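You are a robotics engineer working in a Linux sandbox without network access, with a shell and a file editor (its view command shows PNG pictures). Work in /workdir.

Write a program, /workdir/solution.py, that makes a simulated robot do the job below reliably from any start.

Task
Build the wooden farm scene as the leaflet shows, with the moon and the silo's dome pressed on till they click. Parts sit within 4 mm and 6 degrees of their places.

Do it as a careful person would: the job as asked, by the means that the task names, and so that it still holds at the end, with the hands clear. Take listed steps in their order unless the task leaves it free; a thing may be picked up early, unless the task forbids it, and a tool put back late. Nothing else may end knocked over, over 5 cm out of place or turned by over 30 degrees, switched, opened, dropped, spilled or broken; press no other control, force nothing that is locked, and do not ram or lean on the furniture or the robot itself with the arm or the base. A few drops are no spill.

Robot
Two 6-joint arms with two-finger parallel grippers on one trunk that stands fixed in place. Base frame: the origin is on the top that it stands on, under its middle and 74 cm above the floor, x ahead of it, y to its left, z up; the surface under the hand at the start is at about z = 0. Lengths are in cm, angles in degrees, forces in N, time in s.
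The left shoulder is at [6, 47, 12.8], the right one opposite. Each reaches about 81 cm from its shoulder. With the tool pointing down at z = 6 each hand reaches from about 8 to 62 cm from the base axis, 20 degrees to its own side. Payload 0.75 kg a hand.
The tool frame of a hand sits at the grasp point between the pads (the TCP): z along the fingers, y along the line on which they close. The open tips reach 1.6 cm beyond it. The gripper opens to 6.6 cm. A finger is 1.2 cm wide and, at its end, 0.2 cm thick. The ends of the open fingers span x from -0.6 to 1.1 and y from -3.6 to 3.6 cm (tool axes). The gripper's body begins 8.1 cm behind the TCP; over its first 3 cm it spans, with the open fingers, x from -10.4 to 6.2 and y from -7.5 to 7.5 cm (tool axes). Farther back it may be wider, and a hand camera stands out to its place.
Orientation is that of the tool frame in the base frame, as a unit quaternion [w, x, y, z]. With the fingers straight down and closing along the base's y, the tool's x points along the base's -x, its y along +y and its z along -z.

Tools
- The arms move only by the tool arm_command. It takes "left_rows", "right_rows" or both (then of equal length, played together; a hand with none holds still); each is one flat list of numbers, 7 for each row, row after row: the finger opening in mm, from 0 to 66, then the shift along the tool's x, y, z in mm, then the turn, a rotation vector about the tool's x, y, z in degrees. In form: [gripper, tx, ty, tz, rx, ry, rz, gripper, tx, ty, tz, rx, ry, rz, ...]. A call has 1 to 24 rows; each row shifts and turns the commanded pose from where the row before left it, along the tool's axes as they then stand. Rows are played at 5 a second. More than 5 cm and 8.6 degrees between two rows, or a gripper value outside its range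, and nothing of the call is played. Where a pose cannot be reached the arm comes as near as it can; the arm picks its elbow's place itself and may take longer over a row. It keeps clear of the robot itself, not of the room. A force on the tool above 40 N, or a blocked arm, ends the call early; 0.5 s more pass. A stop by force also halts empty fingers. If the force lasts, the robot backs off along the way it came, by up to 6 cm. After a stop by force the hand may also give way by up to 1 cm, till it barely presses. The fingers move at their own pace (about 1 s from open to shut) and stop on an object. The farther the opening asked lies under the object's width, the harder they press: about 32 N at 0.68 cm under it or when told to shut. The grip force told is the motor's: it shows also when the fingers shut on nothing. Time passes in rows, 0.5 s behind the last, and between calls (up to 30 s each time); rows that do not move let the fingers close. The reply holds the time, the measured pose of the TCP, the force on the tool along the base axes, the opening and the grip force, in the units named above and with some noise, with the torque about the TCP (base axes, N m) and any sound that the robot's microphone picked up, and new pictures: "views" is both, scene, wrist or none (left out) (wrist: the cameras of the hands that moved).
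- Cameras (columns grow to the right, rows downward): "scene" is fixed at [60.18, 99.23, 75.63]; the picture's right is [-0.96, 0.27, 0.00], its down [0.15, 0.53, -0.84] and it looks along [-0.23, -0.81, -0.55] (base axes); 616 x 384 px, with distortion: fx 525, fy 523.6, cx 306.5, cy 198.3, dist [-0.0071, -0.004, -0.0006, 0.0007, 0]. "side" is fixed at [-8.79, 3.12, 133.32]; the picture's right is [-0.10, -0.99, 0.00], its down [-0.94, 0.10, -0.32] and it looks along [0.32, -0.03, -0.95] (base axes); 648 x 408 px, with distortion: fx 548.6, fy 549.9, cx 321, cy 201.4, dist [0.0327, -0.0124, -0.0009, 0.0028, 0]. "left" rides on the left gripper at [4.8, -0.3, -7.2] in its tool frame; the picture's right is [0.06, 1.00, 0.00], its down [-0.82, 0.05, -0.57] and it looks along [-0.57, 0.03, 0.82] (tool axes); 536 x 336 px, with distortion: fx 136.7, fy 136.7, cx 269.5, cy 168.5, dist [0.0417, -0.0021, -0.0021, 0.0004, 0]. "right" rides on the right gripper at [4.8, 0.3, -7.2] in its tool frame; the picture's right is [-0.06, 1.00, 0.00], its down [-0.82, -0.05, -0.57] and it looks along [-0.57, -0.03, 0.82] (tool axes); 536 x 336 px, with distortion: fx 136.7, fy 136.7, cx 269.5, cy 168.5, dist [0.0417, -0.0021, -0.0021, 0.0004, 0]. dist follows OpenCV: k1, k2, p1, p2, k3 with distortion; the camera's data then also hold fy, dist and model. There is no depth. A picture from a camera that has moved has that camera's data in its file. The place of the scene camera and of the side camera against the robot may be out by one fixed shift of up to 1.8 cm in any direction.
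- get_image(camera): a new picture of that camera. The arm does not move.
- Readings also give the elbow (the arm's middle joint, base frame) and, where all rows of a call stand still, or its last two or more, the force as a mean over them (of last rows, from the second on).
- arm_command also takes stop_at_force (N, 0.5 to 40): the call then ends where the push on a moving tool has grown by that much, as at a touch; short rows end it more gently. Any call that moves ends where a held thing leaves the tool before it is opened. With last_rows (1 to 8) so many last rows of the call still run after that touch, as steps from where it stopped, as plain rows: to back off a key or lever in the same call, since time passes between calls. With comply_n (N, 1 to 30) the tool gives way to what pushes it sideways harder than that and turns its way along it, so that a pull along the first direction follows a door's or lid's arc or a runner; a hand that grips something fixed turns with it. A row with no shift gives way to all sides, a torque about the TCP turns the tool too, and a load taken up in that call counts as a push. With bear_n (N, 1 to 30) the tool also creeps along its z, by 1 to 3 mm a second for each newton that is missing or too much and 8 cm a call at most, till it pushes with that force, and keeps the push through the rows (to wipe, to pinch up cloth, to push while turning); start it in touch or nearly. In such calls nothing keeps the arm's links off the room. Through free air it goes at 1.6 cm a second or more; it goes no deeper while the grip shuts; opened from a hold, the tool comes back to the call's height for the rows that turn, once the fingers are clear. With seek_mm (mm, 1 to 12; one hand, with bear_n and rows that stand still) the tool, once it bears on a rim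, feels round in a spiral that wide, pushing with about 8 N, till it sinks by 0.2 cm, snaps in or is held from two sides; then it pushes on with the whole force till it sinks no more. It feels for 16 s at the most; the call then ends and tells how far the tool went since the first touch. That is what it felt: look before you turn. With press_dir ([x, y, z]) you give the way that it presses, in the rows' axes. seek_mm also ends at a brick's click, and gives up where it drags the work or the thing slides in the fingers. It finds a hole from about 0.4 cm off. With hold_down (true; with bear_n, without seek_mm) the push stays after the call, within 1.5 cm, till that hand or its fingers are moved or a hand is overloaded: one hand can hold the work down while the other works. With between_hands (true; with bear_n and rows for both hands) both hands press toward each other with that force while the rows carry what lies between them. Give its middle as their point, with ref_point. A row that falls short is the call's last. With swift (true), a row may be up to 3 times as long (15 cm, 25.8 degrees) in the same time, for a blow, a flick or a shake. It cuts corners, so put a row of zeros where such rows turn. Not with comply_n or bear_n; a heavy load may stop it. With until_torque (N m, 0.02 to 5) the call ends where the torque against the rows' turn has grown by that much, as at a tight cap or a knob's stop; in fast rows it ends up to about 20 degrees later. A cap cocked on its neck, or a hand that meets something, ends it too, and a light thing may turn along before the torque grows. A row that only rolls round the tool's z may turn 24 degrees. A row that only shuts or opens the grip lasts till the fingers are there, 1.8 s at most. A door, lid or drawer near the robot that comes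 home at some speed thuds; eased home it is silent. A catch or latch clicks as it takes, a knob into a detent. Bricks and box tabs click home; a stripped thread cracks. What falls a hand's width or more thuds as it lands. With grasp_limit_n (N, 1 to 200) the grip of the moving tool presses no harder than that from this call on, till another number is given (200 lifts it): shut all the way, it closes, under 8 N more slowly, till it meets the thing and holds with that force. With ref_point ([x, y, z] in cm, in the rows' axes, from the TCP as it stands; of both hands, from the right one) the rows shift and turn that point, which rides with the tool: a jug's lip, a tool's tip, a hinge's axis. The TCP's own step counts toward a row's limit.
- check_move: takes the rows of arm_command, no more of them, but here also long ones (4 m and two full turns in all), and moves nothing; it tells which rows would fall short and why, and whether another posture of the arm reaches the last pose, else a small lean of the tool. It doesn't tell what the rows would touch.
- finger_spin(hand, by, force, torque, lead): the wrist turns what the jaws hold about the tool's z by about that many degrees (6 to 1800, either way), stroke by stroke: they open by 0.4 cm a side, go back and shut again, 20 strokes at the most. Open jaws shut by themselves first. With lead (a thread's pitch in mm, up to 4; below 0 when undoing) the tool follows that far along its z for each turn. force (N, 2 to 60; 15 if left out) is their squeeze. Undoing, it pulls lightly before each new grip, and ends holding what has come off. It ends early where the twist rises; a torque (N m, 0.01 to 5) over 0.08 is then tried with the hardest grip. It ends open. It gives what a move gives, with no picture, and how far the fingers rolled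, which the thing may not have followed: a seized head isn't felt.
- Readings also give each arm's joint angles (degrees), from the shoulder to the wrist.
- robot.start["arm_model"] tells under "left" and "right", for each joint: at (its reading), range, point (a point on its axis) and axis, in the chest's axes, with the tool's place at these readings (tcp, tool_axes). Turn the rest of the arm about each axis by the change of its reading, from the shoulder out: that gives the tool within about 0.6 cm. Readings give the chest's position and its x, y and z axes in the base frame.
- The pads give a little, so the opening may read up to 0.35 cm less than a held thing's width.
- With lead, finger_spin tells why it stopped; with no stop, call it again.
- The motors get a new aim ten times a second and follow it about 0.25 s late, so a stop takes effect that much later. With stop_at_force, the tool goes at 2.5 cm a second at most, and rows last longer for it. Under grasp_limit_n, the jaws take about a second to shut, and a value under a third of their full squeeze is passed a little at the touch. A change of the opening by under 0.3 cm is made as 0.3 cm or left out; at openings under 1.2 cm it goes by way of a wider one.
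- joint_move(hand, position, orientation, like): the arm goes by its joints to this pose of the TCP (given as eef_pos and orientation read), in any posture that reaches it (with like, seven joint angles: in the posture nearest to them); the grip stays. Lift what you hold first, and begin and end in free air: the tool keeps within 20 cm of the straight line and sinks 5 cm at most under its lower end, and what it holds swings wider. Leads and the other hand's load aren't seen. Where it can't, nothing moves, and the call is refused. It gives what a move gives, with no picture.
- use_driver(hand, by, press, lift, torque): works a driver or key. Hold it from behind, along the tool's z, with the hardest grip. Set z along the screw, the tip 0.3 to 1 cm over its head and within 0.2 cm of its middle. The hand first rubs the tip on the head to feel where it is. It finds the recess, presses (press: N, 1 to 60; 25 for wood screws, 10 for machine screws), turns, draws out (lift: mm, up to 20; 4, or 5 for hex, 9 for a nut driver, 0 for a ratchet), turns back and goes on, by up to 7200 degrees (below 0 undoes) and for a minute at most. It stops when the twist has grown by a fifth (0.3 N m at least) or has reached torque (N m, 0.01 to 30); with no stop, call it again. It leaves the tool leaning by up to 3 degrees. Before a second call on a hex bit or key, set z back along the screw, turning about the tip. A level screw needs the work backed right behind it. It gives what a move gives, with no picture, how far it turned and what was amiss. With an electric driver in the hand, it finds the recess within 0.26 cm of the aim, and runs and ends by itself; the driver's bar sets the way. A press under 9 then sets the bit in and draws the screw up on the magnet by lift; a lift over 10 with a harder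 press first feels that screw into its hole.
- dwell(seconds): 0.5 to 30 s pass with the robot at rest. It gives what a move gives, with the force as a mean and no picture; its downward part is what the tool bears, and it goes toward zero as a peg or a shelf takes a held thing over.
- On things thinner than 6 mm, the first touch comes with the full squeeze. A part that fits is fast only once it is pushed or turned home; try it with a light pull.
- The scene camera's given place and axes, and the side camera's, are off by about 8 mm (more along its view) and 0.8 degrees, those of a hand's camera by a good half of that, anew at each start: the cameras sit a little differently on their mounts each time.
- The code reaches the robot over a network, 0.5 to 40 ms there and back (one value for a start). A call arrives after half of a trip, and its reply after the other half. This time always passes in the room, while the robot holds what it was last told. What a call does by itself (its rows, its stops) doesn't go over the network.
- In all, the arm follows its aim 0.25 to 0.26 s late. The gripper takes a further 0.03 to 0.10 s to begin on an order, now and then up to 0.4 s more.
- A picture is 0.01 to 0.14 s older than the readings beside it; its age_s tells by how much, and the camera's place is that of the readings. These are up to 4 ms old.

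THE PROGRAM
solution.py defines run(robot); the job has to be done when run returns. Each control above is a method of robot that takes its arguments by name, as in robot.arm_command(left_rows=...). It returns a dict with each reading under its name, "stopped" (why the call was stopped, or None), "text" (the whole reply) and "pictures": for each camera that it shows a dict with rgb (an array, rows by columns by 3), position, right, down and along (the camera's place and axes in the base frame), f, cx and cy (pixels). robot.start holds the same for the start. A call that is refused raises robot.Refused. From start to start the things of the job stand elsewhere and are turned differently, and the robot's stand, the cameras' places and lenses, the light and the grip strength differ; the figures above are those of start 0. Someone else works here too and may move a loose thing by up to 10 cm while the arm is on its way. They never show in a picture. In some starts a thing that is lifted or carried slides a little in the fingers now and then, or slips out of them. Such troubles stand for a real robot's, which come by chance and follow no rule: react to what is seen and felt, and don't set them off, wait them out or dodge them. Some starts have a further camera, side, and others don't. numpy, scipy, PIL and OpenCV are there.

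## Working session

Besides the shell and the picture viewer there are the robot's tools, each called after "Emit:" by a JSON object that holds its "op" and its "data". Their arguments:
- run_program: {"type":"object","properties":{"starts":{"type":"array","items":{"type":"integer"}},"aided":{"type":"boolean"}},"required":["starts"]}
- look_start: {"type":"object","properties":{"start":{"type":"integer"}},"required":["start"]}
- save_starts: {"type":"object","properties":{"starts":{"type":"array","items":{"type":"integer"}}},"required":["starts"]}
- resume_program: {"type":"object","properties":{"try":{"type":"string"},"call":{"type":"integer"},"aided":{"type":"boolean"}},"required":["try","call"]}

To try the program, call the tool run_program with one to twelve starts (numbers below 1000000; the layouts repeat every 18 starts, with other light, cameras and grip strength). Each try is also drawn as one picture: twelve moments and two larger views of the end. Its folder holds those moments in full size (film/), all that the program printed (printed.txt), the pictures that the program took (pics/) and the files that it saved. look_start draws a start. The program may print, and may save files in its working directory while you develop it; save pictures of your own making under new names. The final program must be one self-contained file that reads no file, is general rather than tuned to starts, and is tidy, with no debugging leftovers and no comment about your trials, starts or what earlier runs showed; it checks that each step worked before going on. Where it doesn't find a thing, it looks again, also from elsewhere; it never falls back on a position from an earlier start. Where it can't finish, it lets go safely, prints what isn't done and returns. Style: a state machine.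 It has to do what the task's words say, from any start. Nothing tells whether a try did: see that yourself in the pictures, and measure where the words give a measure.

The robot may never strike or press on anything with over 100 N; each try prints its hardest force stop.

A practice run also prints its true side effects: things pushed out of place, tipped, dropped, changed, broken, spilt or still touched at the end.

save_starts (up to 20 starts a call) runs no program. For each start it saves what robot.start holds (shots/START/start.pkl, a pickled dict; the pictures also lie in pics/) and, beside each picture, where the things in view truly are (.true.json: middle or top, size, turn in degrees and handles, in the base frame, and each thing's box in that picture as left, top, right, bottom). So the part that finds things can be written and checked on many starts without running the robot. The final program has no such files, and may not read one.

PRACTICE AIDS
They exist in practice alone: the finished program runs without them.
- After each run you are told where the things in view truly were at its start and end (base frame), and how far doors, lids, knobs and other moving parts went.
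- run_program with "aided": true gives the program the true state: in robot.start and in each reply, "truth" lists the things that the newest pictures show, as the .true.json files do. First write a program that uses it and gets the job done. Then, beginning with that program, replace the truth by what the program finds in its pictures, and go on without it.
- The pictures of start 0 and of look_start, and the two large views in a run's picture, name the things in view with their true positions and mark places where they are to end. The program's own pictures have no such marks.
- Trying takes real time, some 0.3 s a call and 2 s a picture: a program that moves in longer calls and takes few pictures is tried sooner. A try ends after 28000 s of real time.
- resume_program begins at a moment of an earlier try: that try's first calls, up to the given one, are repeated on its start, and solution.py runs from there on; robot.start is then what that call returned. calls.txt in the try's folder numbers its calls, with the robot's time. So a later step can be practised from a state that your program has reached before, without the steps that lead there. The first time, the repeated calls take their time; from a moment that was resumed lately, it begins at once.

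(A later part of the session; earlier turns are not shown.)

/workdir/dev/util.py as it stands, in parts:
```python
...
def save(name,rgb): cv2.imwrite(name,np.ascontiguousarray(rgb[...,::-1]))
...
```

Emit:
{"op": "run_program", "data": {"starts": [140,141,142,143,144,145,146,147,148,149,150,151]}}

```text
start 140: the program ran to its end; ended at 1914 s after 1410 calls; force stops 0; side effects: none; picture: runs/056_start140/film.png
truly, at the start (base frame, cm): farm plinth middle [38.2, 2.9, 2.5], turned -5.0 degrees; night sky panel middle [51.6, 30.0, 8.4], turned -90.0 degrees; wide hill middle [44.5, 30.0, 5.3], turned -90.0 degrees; dark green hill middle [38.0, 36.5, 3.7], turned -90.0 degrees; ploughed hill middle [38.0, 23.5, 3.4], turned -90.0 degrees; picket fence middle [31.5, 36.0, 2.6], turned -90.0 degrees; picket fence middle [31.5, 25.0, 2.6], turned -90.0 degrees; wooden cow middle [25.0, 30.4, 3.0], turned -90.0 degrees; tall fir middle [46.7, -16.3, 5.0], turned 118.0 degrees; short fir middle [51.4, -19.4, 4.0], turned -153.0 degrees; short fir middle [50.4, -31.8, 4.0], turned -134.0 degrees; autumn tree middle [52.2, -36.7, 3.3], turned -136.0 degrees; wooden barn middle [41.1, -14.7, 2.8], turned -60.0 degrees; barn roof middle [32.9, -15.6, 2.1], turned -27.0 degrees; wooden house middle [37.5, -33.5, 3.0], turned 162.0 degrees; house roof middle [26.4, -25.9, 2.1], turned -110.0 degrees
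truly, at the end (base frame, cm): farm plinth middle [31.9, 2.0, 2.5], turned -90.0 degrees; night sky panel middle [39.4, 2.0, 9.7], turned -89.0 degrees; wide hill middle [37.2, 2.0, 6.6], turned -90.0 degrees; dark green hill middle [35.1, 7.5, 5.0], turned -90.0 degrees; ploughed hill middle [35.2, -3.5, 4.7], turned -90.0 degrees; picket fence middle [24.3, 9.4, 3.9], turned -90.0 degrees; picket fence middle [24.4, -5.6, 3.9], turned -90.0 degrees; wooden cow middle [24.7, 2.2, 4.3], turned -89.0 degrees; tall fir middle [32.6, -8.0, 6.3], turned 83.0 degrees; short fir middle [27.2, 11.9, 5.3], turned 122.0 degrees; short fir middle [27.4, -8.1, 5.3], turned -164.0 degrees; autumn tree middle [28.3, 0.8, 4.5], turned -76.0 degrees; wooden barn middle [31.1, 8.2, 5.4], turned -91.0 degrees; barn roof middle [31.1, 8.2, 8.3], turned 89.0 degrees; wooden house middle [30.6, -3.2, 5.6], turned -89.0 degrees; house roof middle [30.6, -3.2, 8.7], turned -90.0 degrees

start 141: the program ran to its end; ended at 2411 s after 1848 calls; force stops 0; side effects: none; picture: runs/056_start141/film.png
truly, at the start (base frame, cm): farm plinth middle [38.2, 1.9, 2.5], turned 100.0 degrees; night sky panel middle [51.6, 30.0, 8.4], turned -90.0 degrees; wide hill middle [44.5, 30.0, 5.3], turned -90.0 degrees; dark green hill middle [38.0, 36.5, 3.7], turned -90.0 degrees; ploughed hill middle [38.0, 23.5, 3.4], turned -90.0 degrees; picket fence middle [31.5, 36.0, 2.6], turned -90.0 degrees; picket fence middle [31.5, 25.0, 2.6], turned -90.0 degrees; wooden cow middle [25.0, 30.4, 3.0], turned -90.0 degrees; tall fir middle [53.8, -4.1, 5.0], turned 135.0 degrees; short fir middle [37.5, -23.1, 4.0], turned -179.0 degrees; short fir middle [54.3, -21.4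, 4.0], turned 60.0 degrees; autumn tree middle [54.5, -36.2, 3.3], turned -114.0 degrees; wooden barn middle [41.5, -17.0, 2.8], turned -90.0 degrees; barn roof middle [32.5, -35.3, 2.1], turned 68.0 degrees; wooden house middle [44.5, -27.2, 3.0], turned 42.0 degrees; house roof middle [13.2, -19.4, 1.5], turned -90.0 degrees
truly, at the end (base frame, cm): farm plinth middle [33.3, 1.0, 2.5], turned -94.0 degrees; night sky panel middle [40.7, 0.5, 9.7], turned -94.0 degrees; wide hill middle [38.6, 0.7, 6.6], turned -94.0 degrees; dark green hill middle [36.9, 6.2, 5.0], turned -94.0 degrees; ploughed hill middle [36.1, -4.7, 4.7], turned -94.0 degrees; picket fence middle [26.3, 9.0, 3.9], turned 87.0 degrees; picket fence middle [25.2, -6.0, 3.9], turned -94.0 degrees; wooden cow middle [26.2, 1.9, 4.3], turned -94.0 degrees; tall fir middle [33.3, -9.0, 6.3], turned -19.0 degrees; short fir middle [29.4, 11.3, 5.3], turned 29.0 degrees; short fir middle [28.1, -8.7, 5.3], turned -48.0 degrees; autumn tree middle [29.7, 0.1, 4.5], turned 20.0 degrees; wooden barn middle [32.9, 7.3, 5.4], turned -93.0 degrees; barn roof middle [33.0, 5.8, 8.7], turned -83.0 degrees; wooden house middle [31.6, -4.1, 5.6], turned -94.0 degrees; house roof middle [31.6, -4.0, 8.7], turned -94.0 degrees

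start 142: the program ran to its end; ended at 1925 s after 1424 calls; force stops 0; side effects: none; picture: runs/056_start142/film.png
truly, at the start (base frame, cm): farm plinth middle [35.0, 3.0, 2.5], turned -90.0 degrees; night sky panel middle [51.6, 30.0, 8.4], turned -90.0 degrees; wide hill middle [44.5, 30.0, 5.3], turned -90.0 degrees; dark green hill middle [38.0, 36.5, 3.7], turned -90.0 degrees; ploughed hill middle [38.0, 23.5, 3.4], turned -90.0 degrees; picket fence middle [31.5, 36.0, 2.6], turned -90.0 degrees; picket fence middle [31.5, 25.0, 2.6], turned -90.0 degrees; wooden cow middle [25.0, 30.4, 3.0], turned -90.0 degrees; tall fir middle [45.5, -17.8, 5.0], turned 72.0 degrees; short fir middle [35.3, -31.2, 4.0], turned 34.0 degrees; short fir middle [55.8, -28.3, 3.4], turned -98.0 degrees; autumn tree middle [47.7, -31.8, 3.3], turned -90.0 degrees; wooden barn middle [49.0, 8.7, 2.8], turned 136.0 degrees; barn roof middle [32.6, -22.7, 2.1], turned -112.0 degrees; wooden house middle [46.3, -24.2, 3.0], turned 151.0 degrees; house roof middle [28.2, -31.4, 2.1], turned -137.0 degrees
truly, at the end (base frame, cm): farm plinth middle [35.0, 3.0, 2.5], turned -90.0 degrees; night sky panel middle [42.5, 3.0, 9.7], turned -90.0 degrees; wide hill middle [40.3, 3.0, 6.6], turned -90.0 degrees; dark green hill middle [38.3, 8.5, 5.0], turned -90.0 degrees; ploughed hill middle [38.3, -2.5, 4.7], turned -90.0 degrees; picket fence middle [27.5, 10.5, 3.9], turned -90.0 degrees; picket fence middle [27.4, -4.5, 3.9], turned -90.0 degrees; wooden cow middle [27.8, 3.3, 4.3], turned -90.0 degrees; tall fir middle [35.7, -7.0, 6.3], turned 134.0 degrees; short fir middle [30.4, -7.0, 5.3], turned 74.0 degrees; short fir middle [30.5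, 13.0, 5.3], turned -49.0 degrees; autumn tree middle [31.5, 1.8, 4.5], turned -166.0 degrees; wooden barn middle [34.3, 9.2, 5.4], turned -90.0 degrees; barn roof middle [34.3, 9.3, 8.3], turned -91.0 degrees; wooden house middle [33.6, -2.2, 5.6], turned -90.0 degrees; house roof middle [33.7, -2.2, 8.7], turned -90.0 degrees

start 143: the program ran to its end; ended at 2089 s after 1492 calls; force stops 0; side effects: none; picture: runs/056_start143/film.png
truly, at the start (base frame, cm): farm plinth middle [37.0, 1.8, 2.5], turned 14.0 degrees; night sky panel middle [51.6, 30.0, 8.4], turned -90.0 degrees; wide hill middle [44.5, 30.0, 5.3], turned -90.0 degrees; dark green hill middle [38.0, 36.5, 3.7], turned -90.0 degrees; ploughed hill middle [38.0, 23.5, 3.4], turned -90.0 degrees; picket fence middle [31.5, 36.0, 2.6], turned -90.0 degrees; picket fence middle [31.5, 25.0, 2.6], turned -90.0 degrees; wooden cow middle [25.0, 30.4, 3.0], turned -90.0 degrees; tall fir middle [45.8, -16.5, 5.0], turned 175.0 degrees; short fir middle [35.2, -26.3, 4.0], turned 37.0 degrees; short fir middle [50.5, -21.4, 4.0], turned 8.0 degrees; autumn tree middle [42.7, -31.4, 3.3], turned 4.0 degrees; wooden barn middle [41.5, -17.0, 2.8], turned -90.0 degrees; barn roof middle [33.0, -15.0, 2.1], turned 176.0 degrees; wooden house middle [54.0, -33.1, 3.0], turned -18.0 degrees; house roof middle [32.5, -32.0, 2.1], turned 83.0 degrees
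truly, at the end (base frame, cm): farm plinth middle [31.8, 1.0, 2.5], turned -88.0 degrees; night sky panel middle [39.2, 1.1, 9.7], turned -89.0 degrees; wide hill middle [37.1, 1.1, 6.6], turned -88.0 degrees; dark green hill middle [34.9, 6.6, 5.0], turned -88.0 degrees; ploughed hill middle [35.2, -4.4, 4.7], turned -88.0 degrees; picket fence middle [24.0, 8.3, 3.9], turned -88.0 degrees; picket fence middle [24.4, -6.8, 3.9], turned -88.0 degrees; wooden cow middle [24.6, 1.2, 4.3], turned -88.0 degrees; tall fir middle [32.6, -9.0, 6.3], turned 136.0 degrees; short fir middle [26.9, 10.9, 5.3], turned -38.0 degrees; short fir middle [27.5, -9.1, 5.3], turned 57.0 degrees; autumn tree middle [28.2, -0.3, 4.5], turned -133.0 degrees; wooden barn middle [30.8, 7.2, 5.4], turned -88.0 degrees; barn roof middle [30.8, 7.1, 8.3], turned -88.0 degrees; wooden house middle [30.5, -4.2, 5.6], turned -88.0 degrees; house roof middle [30.5, -4.2, 8.7], turned 92.0 degrees

start 144: the program ran to its end; ended at 2197 s after 1585 calls; force stops 0; side effects: none; picture: runs/056_start144/film.png
truly, at the start (base frame, cm): farm plinth middle [30.0, -2.0, 2.5], turned -90.0 degrees; night sky panel middle [46.6, 25.0, 8.4], turned -90.0 degrees; wide hill middle [39.5, 25.0, 5.3], turned -90.0 degrees; dark green hill middle [33.0, 31.5, 3.7], turned -90.0 degrees; ploughed hill middle [33.0, 18.5, 3.4], turned -90.0 degrees; picket fence middle [26.5, 31.0, 2.6], turned -90.0 degrees; picket fence middle [26.5, 20.0, 2.6], turned -90.0 degrees; wooden cow middle [20.0, 25.4, 3.0], turned -90.0 degrees; tall fir middle [46.6, -12.7, 5.0], turned 48.0 degrees; short fir middle [42.6, -41.9, 4.0], turned 111.0 degrees; short fir middle [33.8, -35.8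, 4.0], turned 10.0 degrees; autumn tree middle [52.7, -31.8, 1.1], turned 115.0 degrees; wooden barn middle [44.3, -1.8, 2.8], turned -126.0 degrees; barn roof middle [28.0, -22.0, 2.1], turned -90.0 degrees; wooden house middle [41.1, -24.8, 3.0], turned -169.0 degrees; house roof middle [22.0, -30.6, 2.1], turned -144.0 degrees
truly, at the end (base frame, cm): farm plinth middle [29.9, -2.0, 2.5], turned -90.0 degrees; night sky panel middle [37.3, -2.0, 9.7], turned -90.0 degrees; wide hill middle [35.2, -2.0, 6.6], turned -90.0 degrees; dark green hill middle [33.1, 3.4, 5.0], turned -90.0 degrees; ploughed hill middle [33.1, -7.5, 4.7], turned -90.0 degrees; picket fence middle [22.3, 5.5, 3.9], turned -90.0 degrees; picket fence middle [22.3, -9.6, 3.9], turned -90.0 degrees; wooden cow middle [22.7, -1.7, 4.3], turned -90.0 degrees; tall fir middle [30.5, -12.1, 6.3], turned 12.0 degrees; short fir middle [25.3, -12.0, 5.3], turned 115.0 degrees; short fir middle [25.3, 8.0, 5.3], turned -167.0 degrees; autumn tree middle [26.3, -3.2, 4.5], turned 99.0 degrees; wooden barn middle [29.1, 4.2, 5.4], turned -90.0 degrees; barn roof middle [29.1, 4.2, 8.3], turned -90.0 degrees; wooden house middle [28.5, -7.2, 5.6], turned -90.0 degrees; house roof middle [28.5, -7.2, 8.7], turned -91.0 degrees

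start 145: the program ran to its end; ended at 1877 s after 1445 calls; force stops 0; side effects: none; picture: runs/056_start145/film.png
truly, at the start (base frame, cm): farm plinth middle [35.0, 3.0, 2.5], turned -90.0 degrees; night sky panel middle [51.6, 30.0, 8.4], turned -90.0 degrees; wide hill middle [44.5, 30.0, 5.3], turned -90.0 degrees; dark green hill middle [38.0, 36.5, 3.7], turned -90.0 degrees; ploughed hill middle [38.0, 23.5, 3.4], turned -90.0 degrees; picket fence middle [31.5, 36.0, 2.6], turned -90.0 degrees; picket fence middle [31.5, 25.0, 2.6], turned -90.0 degrees; wooden cow middle [25.0, 30.4, 3.0], turned -90.0 degrees; tall fir middle [51.4, -7.1, 5.0], turned 158.0 degrees; short fir middle [54.8, -36.4, 4.0], turned -83.0 degrees; short fir middle [42.4, -23.1, 4.0], turned -75.0 degrees; autumn tree middle [44.2, -36.6, 3.3], turned -132.0 degrees; wooden barn middle [37.4, -17.2, 2.8], turned -78.0 degrees; barn roof middle [28.9, -36.5, 2.1], turned 80.0 degrees; wooden house middle [55.8, -30.9, 2.9], turned 100.0 degrees; house roof middle [31.1, -28.4, 2.1], turned 6.0 degrees
truly, at the end (base frame, cm): farm plinth middle [34.9, 3.0, 2.5], turned -90.0 degrees; night sky panel middle [42.3, 2.9, 9.7], turned -90.0 degrees; wide hill middle [40.2, 3.0, 6.6], turned -90.0 degrees; dark green hill middle [38.1, 8.5, 5.0], turned -90.0 degrees; ploughed hill middle [38.1, -2.5, 4.7], turned -90.0 degrees; picket fence middle [27.3, 10.5, 3.9], turned -90.0 degrees; picket fence middle [27.3, -4.5, 3.9], turned -90.0 degrees; wooden cow middle [27.7, 3.3, 4.3], turned -91.0 degrees; tall fir middle [35.5, -7.0, 6.3], turned 107.0 degrees; short fir middle [30.3, 13.0, 5.3], turned 10.0 degrees; short fir middle [30.3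, -7.0, 5.3], turned -26.0 degrees; autumn tree middle [31.3, 1.8, 4.5], turned -81.0 degrees; wooden barn middle [34.1, 9.2, 5.4], turned -91.0 degrees; barn roof middle [34.2, 9.2, 8.3], turned -91.0 degrees; wooden house middle [33.5, -2.2, 5.6], turned -91.0 degrees; house roof middle [33.5, -2.2, 8.7], turned 89.0 degrees

start 146: the program ran to its end; ended at 1811 s after 1363 calls; force stops 0; side effects: none; picture: runs/056_start146/film.png
truly, at the start (base frame, cm): farm plinth middle [35.0, 3.0, 2.5], turned -90.0 degrees; night sky panel middle [51.6, 30.0, 8.4], turned -90.0 degrees; wide hill middle [44.5, 30.0, 5.3], turned -90.0 degrees; dark green hill middle [38.0, 36.5, 3.7], turned -90.0 degrees; ploughed hill middle [38.0, 23.5, 3.4], turned -90.0 degrees; picket fence middle [31.5, 36.0, 2.6], turned -90.0 degrees; picket fence middle [31.5, 25.0, 2.6], turned -90.0 degrees; wooden cow middle [25.0, 30.4, 3.0], turned -90.0 degrees; tall fir middle [48.5, -13.2, 5.0], turned -15.0 degrees; short fir middle [46.4, -24.4, 4.0], turned 150.0 degrees; short fir middle [45.9, -28.9, 4.0], turned 116.0 degrees; autumn tree middle [40.7, -30.9, 3.3], turned -13.0 degrees; wooden barn middle [36.3, -18.7, 2.8], turned 75.0 degrees; barn roof middle [16.2, -18.3, 1.5], turned -118.0 degrees; wooden house middle [40.0, -36.7, 3.0], turned 1.0 degrees; house roof middle [33.0, -25.5, 2.1], turned -90.0 degrees
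truly, at the end (base frame, cm): farm plinth middle [34.9, 3.0, 2.5], turned -90.0 degrees; night sky panel middle [42.4, 3.0, 9.7], turned -90.0 degrees; wide hill middle [40.2, 3.0, 6.6], turned -90.0 degrees; dark green hill middle [38.2, 8.5, 5.0], turned -90.0 degrees; ploughed hill middle [38.1, -2.5, 4.7], turned -90.0 degrees; picket fence middle [27.4, 10.5, 3.9], turned -90.0 degrees; picket fence middle [27.3, -4.5, 3.9], turned -90.0 degrees; wooden cow middle [27.7, 3.4, 4.3], turned -89.0 degrees; tall fir middle [35.5, -7.0, 6.3], turned -22.0 degrees; short fir middle [30.3, 13.0, 5.3], turned -135.0 degrees; short fir middle [30.3, -7.0, 5.3], turned 171.0 degrees; autumn tree middle [31.3, 1.8, 4.5], turned -155.0 degrees; wooden barn middle [34.2, 9.2, 5.4], turned -90.0 degrees; barn roof middle [34.2, 9.1, 8.3], turned -90.0 degrees; wooden house middle [33.5, -2.2, 5.6], turned -90.0 degrees; house roof middle [33.5, -2.2, 8.7], turned 89.0 degrees

start 147: the program ran to its end; ended at 1949 s after 1471 calls; force stops 0; side effects: none; picture: runs/056_start147/film.png
truly, at the start (base frame, cm): farm plinth middle [35.0, 3.0, 2.5], turned -90.0 degrees; night sky panel middle [51.6, 30.0, 8.4], turned -90.0 degrees; wide hill middle [44.5, 30.0, 5.3], turned -90.0 degrees; dark green hill middle [38.0, 36.5, 3.7], turned -90.0 degrees; ploughed hill middle [38.0, 23.5, 3.4], turned -90.0 degrees; picket fence middle [31.5, 36.0, 2.6], turned -90.0 degrees; picket fence middle [31.5, 25.0, 2.6], turned -90.0 degrees; wooden cow middle [25.0, 30.4, 3.0], turned -90.0 degrees; tall fir middle [50.5, -13.1, 5.0], turned 31.0 degrees; short fir middle [54.3, -36.2, 4.0], turned 101.0 degrees; short fir middle [46.6, -34.1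, 4.0], turned 43.0 degrees; autumn tree middle [34.7, -31.0, 3.3], turned -156.0 degrees; wooden barn middle [41.1, -13.7, 2.8], turned 12.0 degrees; barn roof middle [31.6, -13.5, 2.1], turned -15.0 degrees; wooden house middle [53.6, -22.7, 3.0], turned 105.0 degrees; house roof middle [32.3, -36.8, 2.1], turned 81.0 degrees
truly, at the end (base frame, cm): farm plinth middle [34.9, 3.0, 2.5], turned -90.0 degrees; night sky panel middle [42.4, 3.0, 9.7], turned -90.0 degrees; wide hill middle [40.3, 3.0, 6.6], turned -90.0 degrees; dark green hill middle [38.2, 8.4, 5.0], turned -90.0 degrees; ploughed hill middle [38.2, -2.5, 4.7], turned -90.0 degrees; picket fence middle [27.4, 10.5, 3.9], turned -90.0 degrees; picket fence middle [27.3, -4.5, 3.9], turned -90.0 degrees; wooden cow middle [27.7, 3.4, 4.3], turned -90.0 degrees; tall fir middle [35.5, -7.0, 6.3], turned 35.0 degrees; short fir middle [30.3, -7.0, 5.3], turned 148.0 degrees; short fir middle [30.3, 13.0, 5.3], turned 109.0 degrees; autumn tree middle [31.4, 1.8, 4.5], turned 65.0 degrees; wooden barn middle [34.2, 9.2, 5.4], turned -91.0 degrees; barn roof middle [34.2, 9.2, 8.3], turned -91.0 degrees; wooden house middle [33.5, -2.2, 5.6], turned -90.0 degrees; house roof middle [33.5, -2.2, 8.7], turned -90.0 degrees

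start 148: the program ran to its end; ended at 1991 s after 1521 calls; force stops 0; side effects: none; picture: runs/056_start148/film.png
truly, at the start (base frame, cm): farm plinth middle [30.0, -2.0, 2.5], turned -90.0 degrees; night sky panel middle [46.6, 25.0, 8.4], turned -90.0 degrees; wide hill middle [39.5, 25.0, 5.3], turned -90.0 degrees; dark green hill middle [33.0, 31.5, 3.7], turned -90.0 degrees; ploughed hill middle [33.0, 18.5, 3.4], turned -90.0 degrees; picket fence middle [26.5, 31.0, 2.6], turned -90.0 degrees; picket fence middle [26.5, 20.0, 2.6], turned -90.0 degrees; wooden cow middle [20.0, 25.4, 3.0], turned -90.0 degrees; tall fir middle [46.3, 0.8, 5.0], turned 27.0 degrees; short fir middle [32.2, -43.0, 3.4], turned 9.0 degrees; short fir middle [51.0, -31.5, 3.4], turned -61.0 degrees; autumn tree middle [43.9, -39.1, 3.3], turned 171.0 degrees; wooden barn middle [38.4, -20.2, 2.8], turned -132.0 degrees; barn roof middle [28.0, -22.0, 2.1], turned -90.0 degrees; wooden house middle [40.6, -27.4, 3.0], turned -70.0 degrees; house roof middle [24.8, -35.5, 2.1], turned -18.0 degrees
truly, at the end (base frame, cm): farm plinth middle [30.0, -2.0, 2.5], turned -90.0 degrees; night sky panel middle [37.4, -2.0, 9.7], turned -90.0 degrees; wide hill middle [35.3, -2.0, 6.6], turned -90.0 degrees; dark green hill middle [33.2, 3.5, 5.0], turned -90.0 degrees; ploughed hill middle [33.2, -7.5, 4.7], turned -90.0 degrees; picket fence middle [22.4, 5.5, 3.9], turned -90.0 degrees; picket fence middle [22.4, -9.5, 3.9], turned -90.0 degrees; wooden cow middle [22.8, -1.7, 4.3], turned -90.0 degrees; tall fir middle [30.6, -12.0, 6.3], turned -41.0 degrees; short fir middle [25.4, -12.0, 5.3], turned 60.0 degrees; short fir middle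 [25.4, 8.0, 5.3], turned -43.0 degrees; autumn tree middle [26.4, -3.1, 4.5], turned -144.0 degrees; wooden barn middle [29.2, 4.2, 5.4], turned -90.0 degrees; barn roof middle [29.2, 4.2, 8.3], turned -91.0 degrees; wooden house middle [28.6, -7.2, 5.6], turned -91.0 degrees; house roof middle [28.7, -7.2, 8.7], turned 89.0 degrees

start 149: the program ran to its end; ended at 1933 s after 1439 calls; force stops 0; side effects: none; picture: runs/056_start149/film.png
truly, at the start (base frame, cm): farm plinth middle [34.7, 1.5, 2.5], turned -89.0 degrees; night sky panel middle [51.0, 28.8, 8.4], turned -89.0 degrees; wide hill middle [43.8, 28.7, 5.3], turned -89.0 degrees; dark green hill middle [37.2, 35.1, 3.7], turned -89.0 degrees; ploughed hill middle [37.4, 22.1, 3.4], turned -89.0 degrees; picket fence middle [30.7, 34.5, 2.6], turned -89.0 degrees; picket fence middle [30.9, 23.5, 2.6], turned -89.0 degrees; wooden cow middle [24.3, 28.7, 3.0], turned -89.0 degrees; tall fir middle [42.7, -17.1, 5.0], turned -56.0 degrees; short fir middle [41.4, -36.0, 4.0], turned 4.0 degrees; short fir middle [56.9, -39.2, 1.2], turned 144.0 degrees; autumn tree middle [48.1, -34.1, 3.3], turned -17.0 degrees; wooden barn middle [51.2, -12.3, 2.8], turned 100.0 degrees; barn roof middle [26.7, -23.2, 2.1], turned -170.0 degrees; wooden house middle [38.7, -24.9, 3.0], turned -18.0 degrees; house roof middle [32.3, -37.4, 2.1], turned -163.0 degrees
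truly, at the end (base frame, cm): farm plinth middle [34.8, 1.5, 2.5], turned -90.0 degrees; night sky panel middle [42.2, 1.5, 9.7], turned -90.0 degrees; wide hill middle [40.1, 1.5, 6.6], turned -90.0 degrees; dark green hill middle [38.0, 7.0, 5.0], turned -90.0 degrees; ploughed hill middle [38.1, -4.0, 4.7], turned -90.0 degrees; picket fence middle [30.7, 34.5, 2.6], turned -89.0 degrees; picket fence middle [30.9, 23.5, 2.6], turned -89.0 degrees; wooden cow middle [24.3, 28.8, 3.0], turned -89.0 degrees; tall fir middle [35.5, -8.5, 6.3], turned -22.0 degrees; short fir middle [30.2, 11.4, 5.3], turned 114.0 degrees; short fir middle [30.3, -8.6, 5.3], turned 64.0 degrees; autumn tree middle [33.5, 1.1, 4.2], turned -148.0 degrees; wooden barn middle [34.0, 7.7, 5.4], turned -90.0 degrees; barn roof middle [34.0, 7.7, 8.3], turned -90.0 degrees; wooden house middle [33.5, -3.7, 5.6], turned -90.0 degrees; house roof middle [33.5, -3.7, 8.7], turned -90.0 degrees
Stopped because no hand can bring the autumn tree to its place. Not done: autumn tree, cow, left fence, right fence.

start 150: the program ran to its end; ended at 1902 s after 1413 calls; force stops 0; side effects: none; picture: runs/056_start150/film.png
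truly, at the start (base frame, cm): farm plinth middle [35.0, 3.0, 2.5], turned -90.0 degrees; night sky panel middle [51.6, 30.0, 8.4], turned -90.0 degrees; wide hill middle [44.5, 30.0, 5.3], turned -90.0 degrees; dark green hill middle [38.0, 36.5, 3.7], turned -90.0 degrees; ploughed hill middle [38.0, 23.5, 3.4], turned -90.0 degrees; picket fence middle [31.5, 36.0, 2.6], turned -90.0 degrees; picket fence middle [31.5, 25.0, 2.6], turned -90.0 degrees; wooden cow middle [25.0, 30.4, 3.0], turned -90.0 degrees; tall fir middle [50.3, 1.6, 5.0], turned 171.0 degrees; short fir middle [41.0, -23.4, 4.0], turned 7.0 degrees; short fir middle [44.8, -25.8, 4.0], turned -174.0 degrees; autumn tree middle [52.9, -19.6, 3.3], turned 112.0 degrees; wooden barn middle [50.0, 8.5, 2.8], turned -140.0 degrees; barn roof middle [23.7, -16.1, 2.1], turned -112.0 degrees; wooden house middle [38.1, -34.8, 3.0], turned -79.0 degrees; house roof middle [32.4, -21.6, 2.1], turned 71.0 degrees
truly, at the end (base frame, cm): farm plinth middle [34.8, 3.0, 2.5], turned -90.0 degrees; night sky panel middle [42.3, 3.0, 9.7], turned -90.0 degrees; wide hill middle [40.2, 3.0, 6.6], turned -90.0 degrees; dark green hill middle [38.1, 8.5, 5.0], turned -90.0 degrees; ploughed hill middle [38.1, -2.5, 4.7], turned -90.0 degrees; picket fence middle [27.3, 10.6, 3.9], turned -90.0 degrees; picket fence middle [27.2, -4.5, 3.9], turned -91.0 degrees; wooden cow middle [27.7, 3.4, 4.3], turned -90.0 degrees; tall fir middle [35.4, -7.0, 6.3], turned 94.0 degrees; short fir middle [30.2, -7.0, 5.3], turned 50.0 degrees; short fir middle [30.2, 13.0, 5.3], turned 102.0 degrees; autumn tree middle [31.2, 1.8, 4.5], turned 89.0 degrees; wooden barn middle [34.1, 9.2, 5.4], turned -90.0 degrees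; barn roof middle [34.1, 9.2, 8.3], turned -90.0 degrees; wooden house middle [33.5, -2.2, 5.6], turned -91.0 degrees; house roof middle [33.5, -2.1, 8.7], turned 88.0 degrees

start 151: the program ran to its end; ended at 1932 s after 1445 calls; force stops 0; side effects: none; picture: runs/056_start151/film.png
truly, at the start (base frame, cm): farm plinth middle [29.0, 2.7, 2.5], turned 1.0 degrees; night sky panel middle [46.6, 25.0, 8.4], turned -90.0 degrees; wide hill middle [39.5, 25.0, 5.3], turned -90.0 degrees; dark green hill middle [33.0, 31.5, 3.7], turned -90.0 degrees; ploughed hill middle [33.0, 18.5, 3.4], turned -90.0 degrees; picket fence middle [26.5, 31.0, 2.6], turned -90.0 degrees; picket fence middle [26.5, 20.0, 2.6], turned -90.0 degrees; wooden cow middle [20.0, 25.4, 3.0], turned -90.0 degrees; tall fir middle [49.4, -0.1, 5.0], turned 60.0 degrees; short fir middle [40.7, -32.8, 4.0], turned -81.0 degrees; short fir middle [49.5, -28.4, 4.0], turned 49.0 degrees; autumn tree middle [46.0, -38.8, 3.3], turned -19.0 degrees; wooden barn middle [47.8, -7.2, 2.8], turned 16.0 degrees; barn roof middle [9.6, -27.7, 1.5], turned 99.0 degrees; wooden house middle [32.5, -41.4, 3.0], turned -146.0 degrees; house roof middle [24.9, -28.0, 2.1], turned 2.0 degrees
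truly, at the end (base frame, cm): farm plinth middle [31.0, -2.3, 2.5], turned -88.0 degrees; night sky panel middle [38.4, -2.0, 9.7], turned -87.0 degrees; wide hill middle [36.3, -2.1, 6.6], turned -88.0 degrees; dark green hill middle [33.9, 3.3, 5.0], turned -88.0 degrees; ploughed hill middle [34.4, -7.7, 4.7], turned -88.0 degrees; picket fence middle [23.0, 4.9, 3.9], turned -87.0 degrees; picket fence middle [23.7, -10.1, 3.9], turned -88.0 degrees; wooden cow middle [23.8, -2.3, 4.3], turned -88.0 degrees; tall fir middle [32.0, -12.3, 6.3], turned 7.0 degrees; short fir middle [25.9, 7.5, 5.3], turned 100.0 degrees; short fir middle [26.8, -12.5, 5.3], turned 59.0 degrees; autumn tree middle [27.4, -3.7, 4.5], turned -93.0 degrees; wooden barn middle [29.9, 3.9, 5.4], turned -88.0 degrees; barn roof middle [29.9, 3.9, 8.3], turned -89.0 degrees; wooden house middle [29.8, -7.5, 5.6], turned -88.0 degrees; house roof middle [29.8, -7.5, 8.7], turned 93.0 degrees
```

```bash
cd /workdir; ls runs/056_start141; cat runs/056_start141/printed.txt; ls runs/056_start141/film; ls runs/056_start141/pics | grep png | sed 's/.png//' | sort -n | tr '\n' ' ' | sed 's/_left/L/g; s/_right/R/g'; echo; head -5 runs/056_start141/calls.txt | cut -c1-200
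```

```text
calls.txt
film
film.png
pics
printed.txt
solution.py
00_0s.png
01_51s.png
02_99s.png
03_237s.png
04_361s.png
05_559s.png
06_773s.png
07_950s.png
08_1176s.png
09_1606s.png
10_1980s.png
11_2411s.png
000L 000R 000_scene 000_side 009R 013R 018R 022R 028L 032L 036L 040L 044L 048L 052L 056L 063R 067R 070R 074R 078R 082R 085R 091L 095L 101R 104R 110L 114L 121R 126R 129R 133R 174L 175R 178R 212R 215R 244R 245L 246R 249R 252R 253L 254R 258R 261R 265R 303L 307L 311L 332L 333R 350L 351R 360L 361R 368R 372R 373L 374R 377R 380R 384R 405R 406L 478R 479L 487L 490L 495L 512R 513L 524L 525R 542L 543R 553L 554R 561L 564L 568L 587R 588L 592R 621R 622L 633R 634L 646R 647L 658R 659L 670R 671L 682R 683L 695R 696L 709R 710L 713R 714L 726R 727L 739R 740L 757R 758L 767R 768L 775L 778L 782L 800R 801L 811L 812R 828L 829R 839L 840R 847R 850R 851L 852R 855R 858R 862R 884R 885L 899R 900L 909R 910L 917R 921R 922L 923R 926R 929R 933R 955R 956L 974R 975L 984R 985L 993L 996L 1000L 1019L 1020R 1037L 1038R 1047L 1048R 1055R 1058R 1062R 1084R 1085L 1099R 1100L 1109R 1110L 1118R 1121R 1125R 1147R 1148L 1160R 1161L 1170R 1171L 1200R 1201L 1206R 1209R 1210L 1211R 1214R 1217R 1222R 1244R 1245L 1258R 1259L 1268R 1269L 1277R 1280R 1281L 1282R 1285R 1288R 1289L 1290R 1293R 1296R 1301R 1337R 1340R 1344R 1364R 1365L 1379R 1380L 1390R 1391L 1399R 1402R 1403L 1404R 1407R 1410R 1414R 1435R 1436L 1452R 1453L 1463R 1464L 1472R 1475R 1476L 1477R 1480R 1483R 1486R 1489R 1494L 1499R 1504L 1507L 1510L 1515R 1521L 1526R 1529R 1532R 1537L 1540L 1545R 1548R 1551R 1554R 1557R 1560R 1564R 1586R 1587L 1603R 1604L 1613R 1614L 1622R 1625R 1626L 1627R 1630R 1633R 1637R 1658R 1659L 1662R 1663L 1680R 1681L 1690R 1691L 1701L 1704L 1708L 1729L 1730R 1742L 1743R 1758L 1759R 1769L 1770R 1778L 1781L 1785L 1807L 1808R 1823L 1824R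 1833L 1834R 1842L 1845L 1850L 1871L 1872R 1887L 1888R 1897L 1898R 1906L 1909L 1914R 1917R 
1 1.0 s joint_move
2 1.7 s joint_move
3 5.1 s arm_command
4 6.6 s arm_command
5 9.0 s arm_command
```

View /workdir/runs/056_start141/film.png

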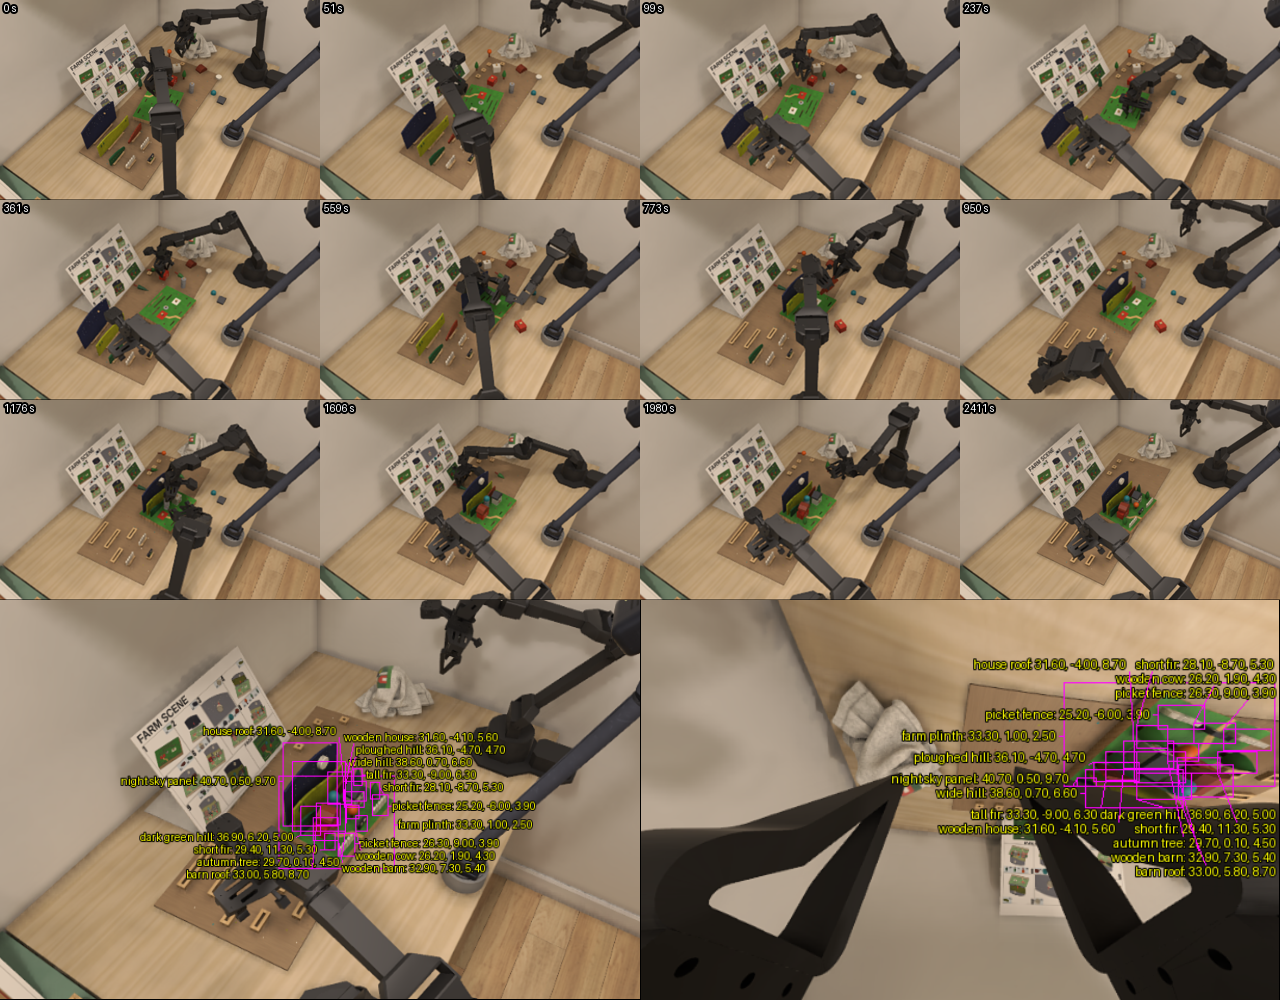

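```bash
cd /workdir; cat > dev/mt.py <<'E'
import sys,glob
from PIL import Image,ImageDraw
run=sys.argv[1]; cols=int(sys.argv[2]); ns=sys.argv[3:]
w,h=(536,336) if cols<=2 else (400,280)
W=Image.new('RGB',(w*cols,h*((len(ns)+cols-1)//cols)))
for i,n in enumerate(ns):
    f=glob.glob(f'/workdir/runs/{run}/pics/{int(n):03d}_*.png')[0]; im=Image.open(f).convert('RGB')
    if cols>2: x=(im.width-400)//2; im=im.crop((x,0,x+400,280))
    ImageDraw.Draw(im).text((3,3),f.split('/')[-1],fill='yellow'); W.paste(im,(i%cols*w,i//cols*h))
W.save('/workdir/dev/o.png')
E
python3 dev/mt.py 056_start141 3 1244 1245 1258 1259 1268 1269 1277 1280 1281 1282 1288 1289
```

```text
(no output)
```

View /workdir/dev/o.png

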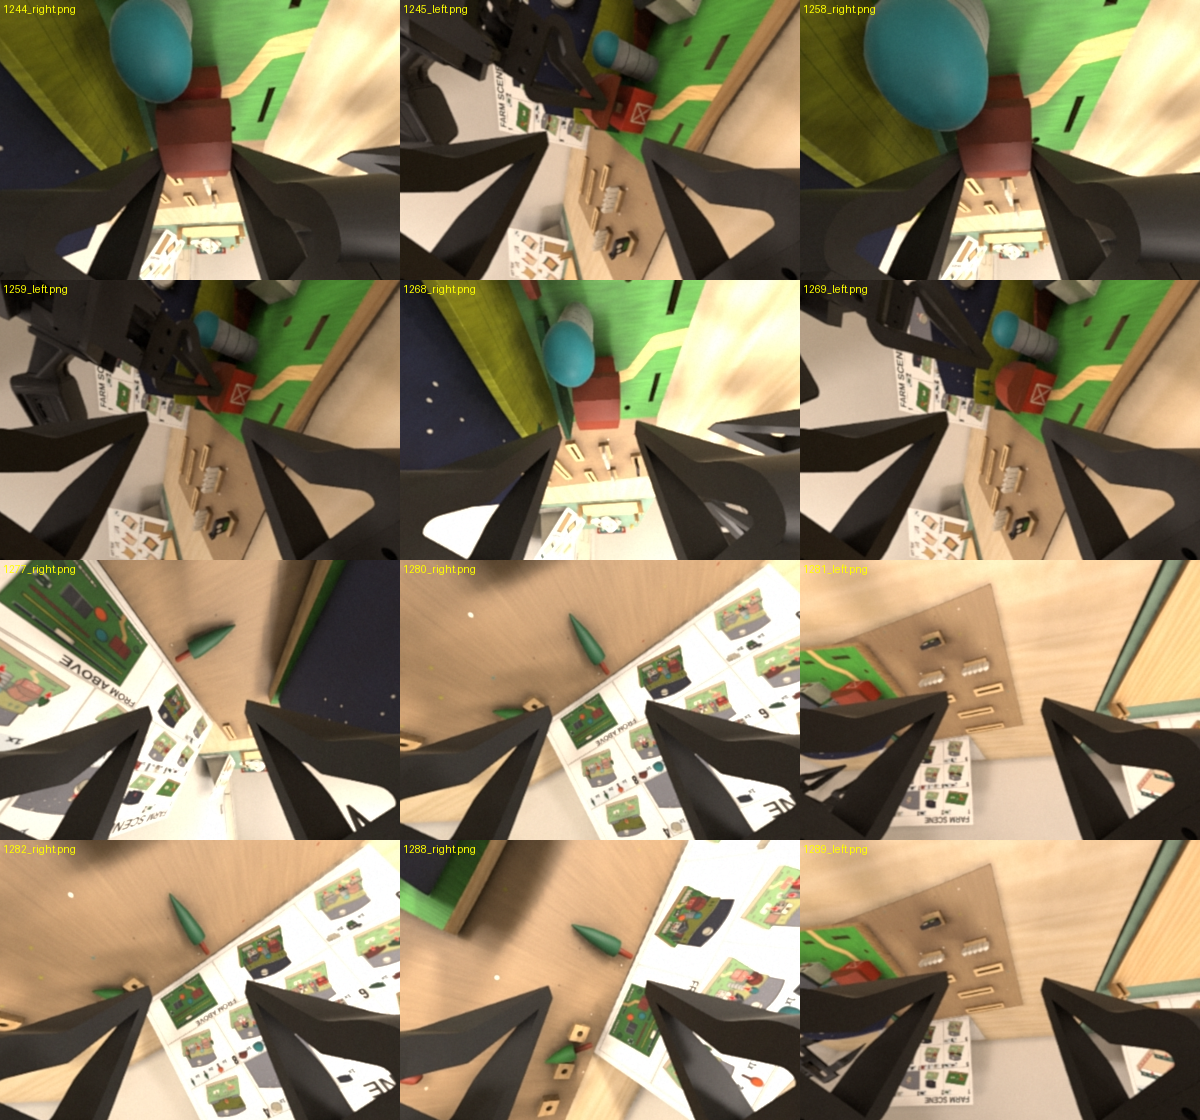

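```bash
cd /workdir; python3 dev/mt.py 056_start141 3 1391 1436 1464 1587 1614 1659 1691 1730 1808 1906 1909 1917
```

```text
(no output)
```

View /workdir/dev/o.png

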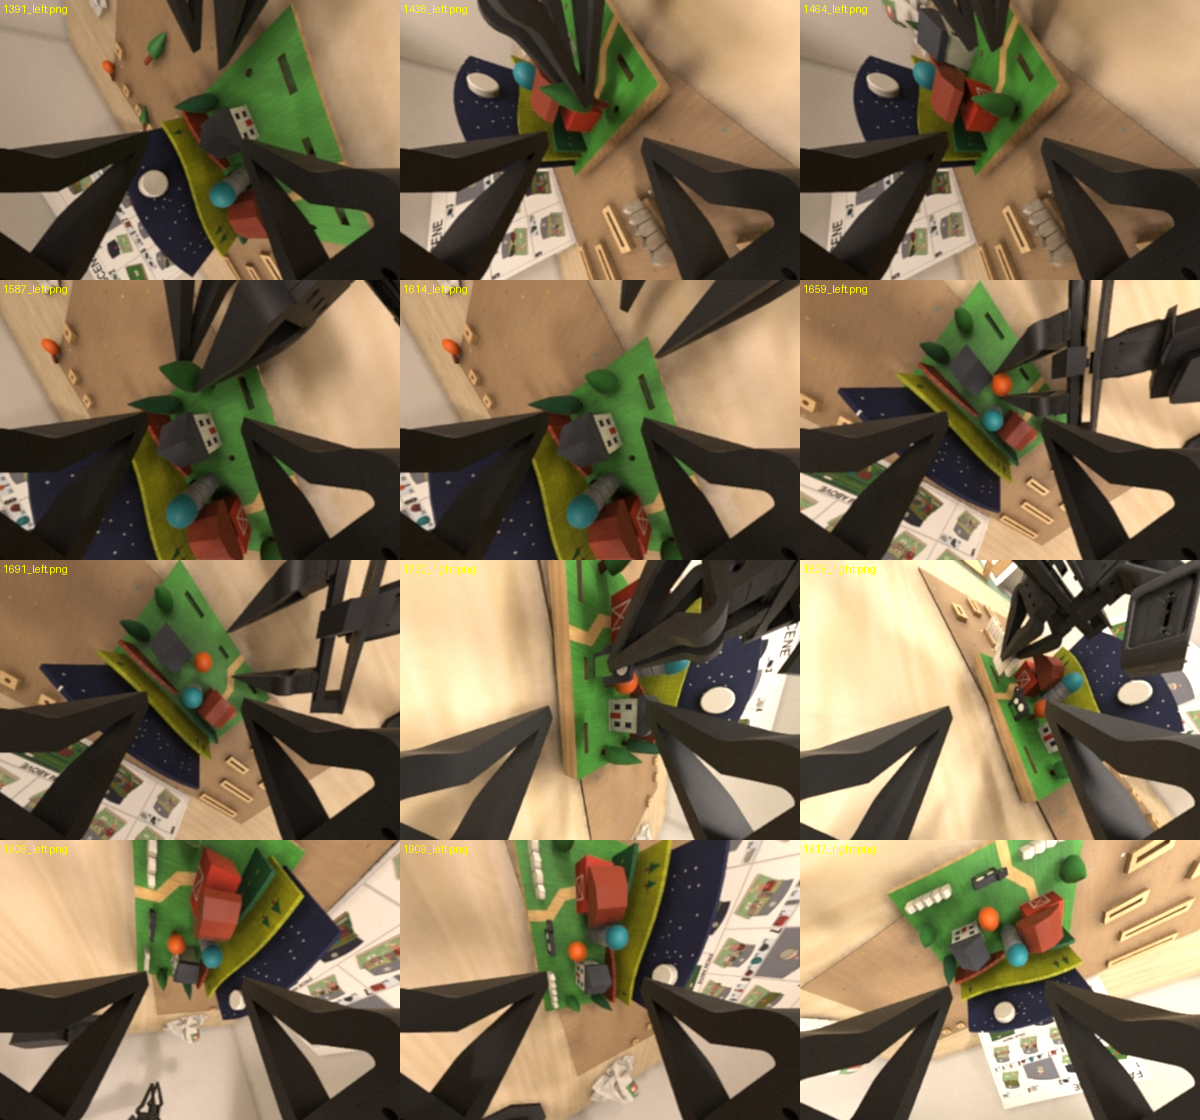

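```bash
cd /workdir; python3 - <<'E'
import glob
from PIL import Image,ImageDraw,ImageEnhance
import numpy as np
W=Image.new('RGB',(1200,900))
for i,n in enumerate([1245,1259,1269,1268,1281,1289,1365,1380,1391,1403,1436,1464]):
    f=glob.glob(f'runs/056_start141/pics/{n}_*.png')[0]; im=Image.open(f).convert('RGB'); a=np.array(im).astype(float)
    m=(a[...,0]>2.0*a[...,1])&(a[...,0]>45)&(a[...,2]>.55*a[...,1]); ys,xs=np.nonzero(m); x,y=np.median(xs),np.median(ys)
    c=ImageEnhance.Brightness(im.crop((x-50,y-50,x+50,y+50)).resize((300,300),Image.BICUBIC)).enhance(1.6); ImageDraw.Draw(c).text((3,3),f.split('/')[-1],fill='yellow'); W.paste(c,(i%4*300,i//4*300))
W.save('dev/o.png')
E
sed -n 1240,1282p runs/056_start141/calls.txt | tr '\n' ';'
```

```text
1240 1597.9 s arm_command;1241 1599.1 s arm_command;1242 1600.2 s arm_command;1243 1601.4 s arm_command;1244 1602.4 s arm_command;1245 1603.3 s arm_command;1246 1604.6 s arm_command;1247 1605.6 s arm_command;1248 1606.5 s arm_command;1249 1607.2 s arm_command;1250 1608.0 s arm_command;1251 1609.1 s arm_command;1252 1614.3 s arm_command;1253 1616.0 s arm_command;1254 1617.2 s arm_command;1255 1617.9 s arm_command;1256 1618.6 s arm_command;1257 1619.3 s arm_command;1258 1620.1 s arm_command;1259 1620.8 s arm_command;1260 1621.5 s arm_command;1261 1622.3 s arm_command;1262 1623.4 s arm_command;1263 1624.3 s arm_command;1264 1625.3 s arm_command;1265 1626.0 s arm_command;1266 1626.9 s arm_command;1267 1627.9 s arm_command;1268 1629.0 s arm_command;1269 1631.4 s arm_command;1270 1632.7 s arm_command;1271 1633.8 s arm_command;1272 1634.8 s arm_command;1273 1634.8 s get_image;1274 1638.0 s arm_command;1275 1639.5 s arm_command;1276 1639.5 s get_image;1277 1644.8 s arm_command;1278 1646.5 s arm_command;1279 1647.4 s arm_command;1280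 1647.5 s get_image;1281 1648.9 s arm_command;1282 1649.8 s arm_command;
```

View /workdir/dev/o.png

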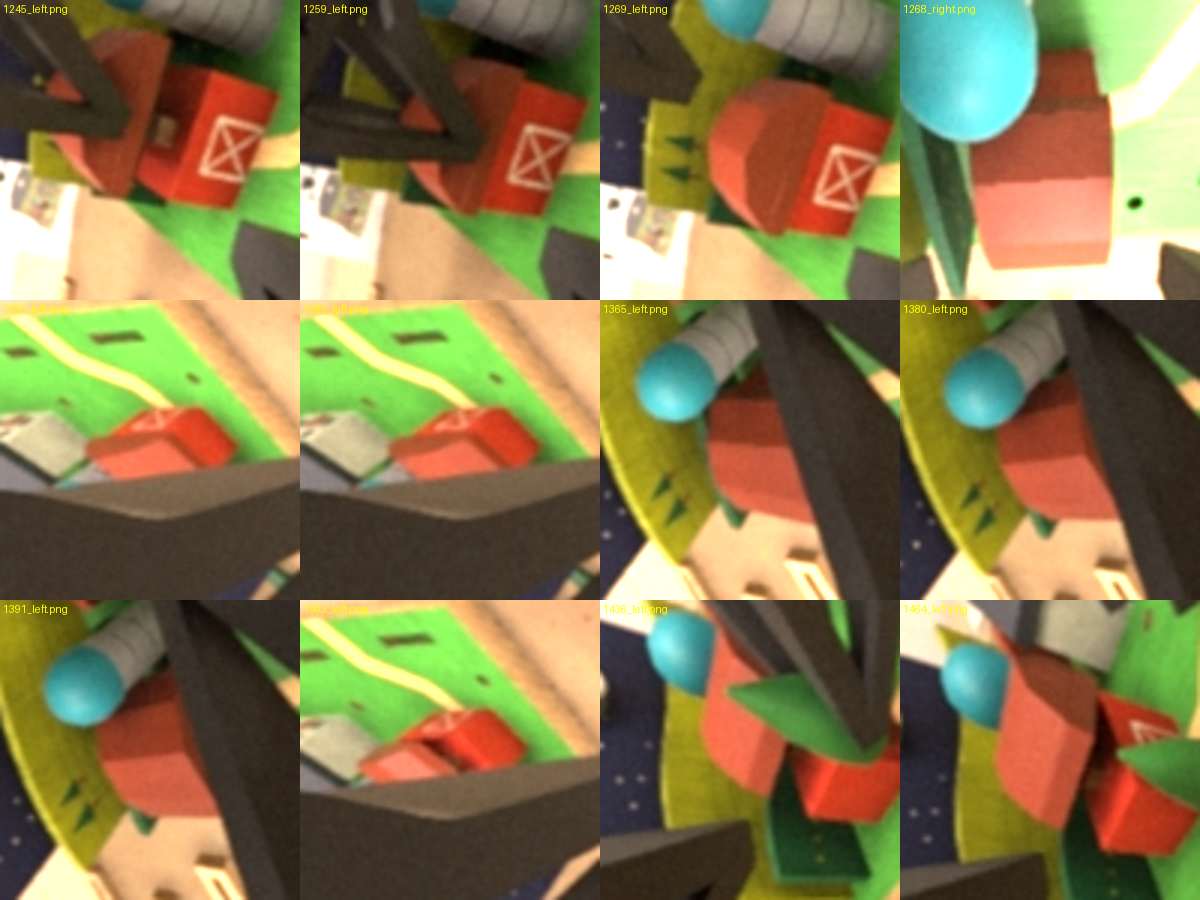

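```bash
cd /workdir; python3 dev/mt.py 056_start141 2 1364 1365 1379 1380; grep -n get_image runs/056_start141/calls.txt | awk '{print $1}' | cut -d: -f1 > /tmp/a; ls runs/056_start141/pics | grep png | grep -v "^000" | sed 's/.png//' | sort -n > /tmp/b; paste /tmp/a /tmp/b | awk '$2+0>1330 && $2+0<1400'
```

```text
1273	1337_right
1276	1340_right
1280	1344_right
1300	1364_right
1301	1365_left
1315	1379_right
1316	1380_left
1325	1390_right
1326	1391_left
1334	1399_right
```

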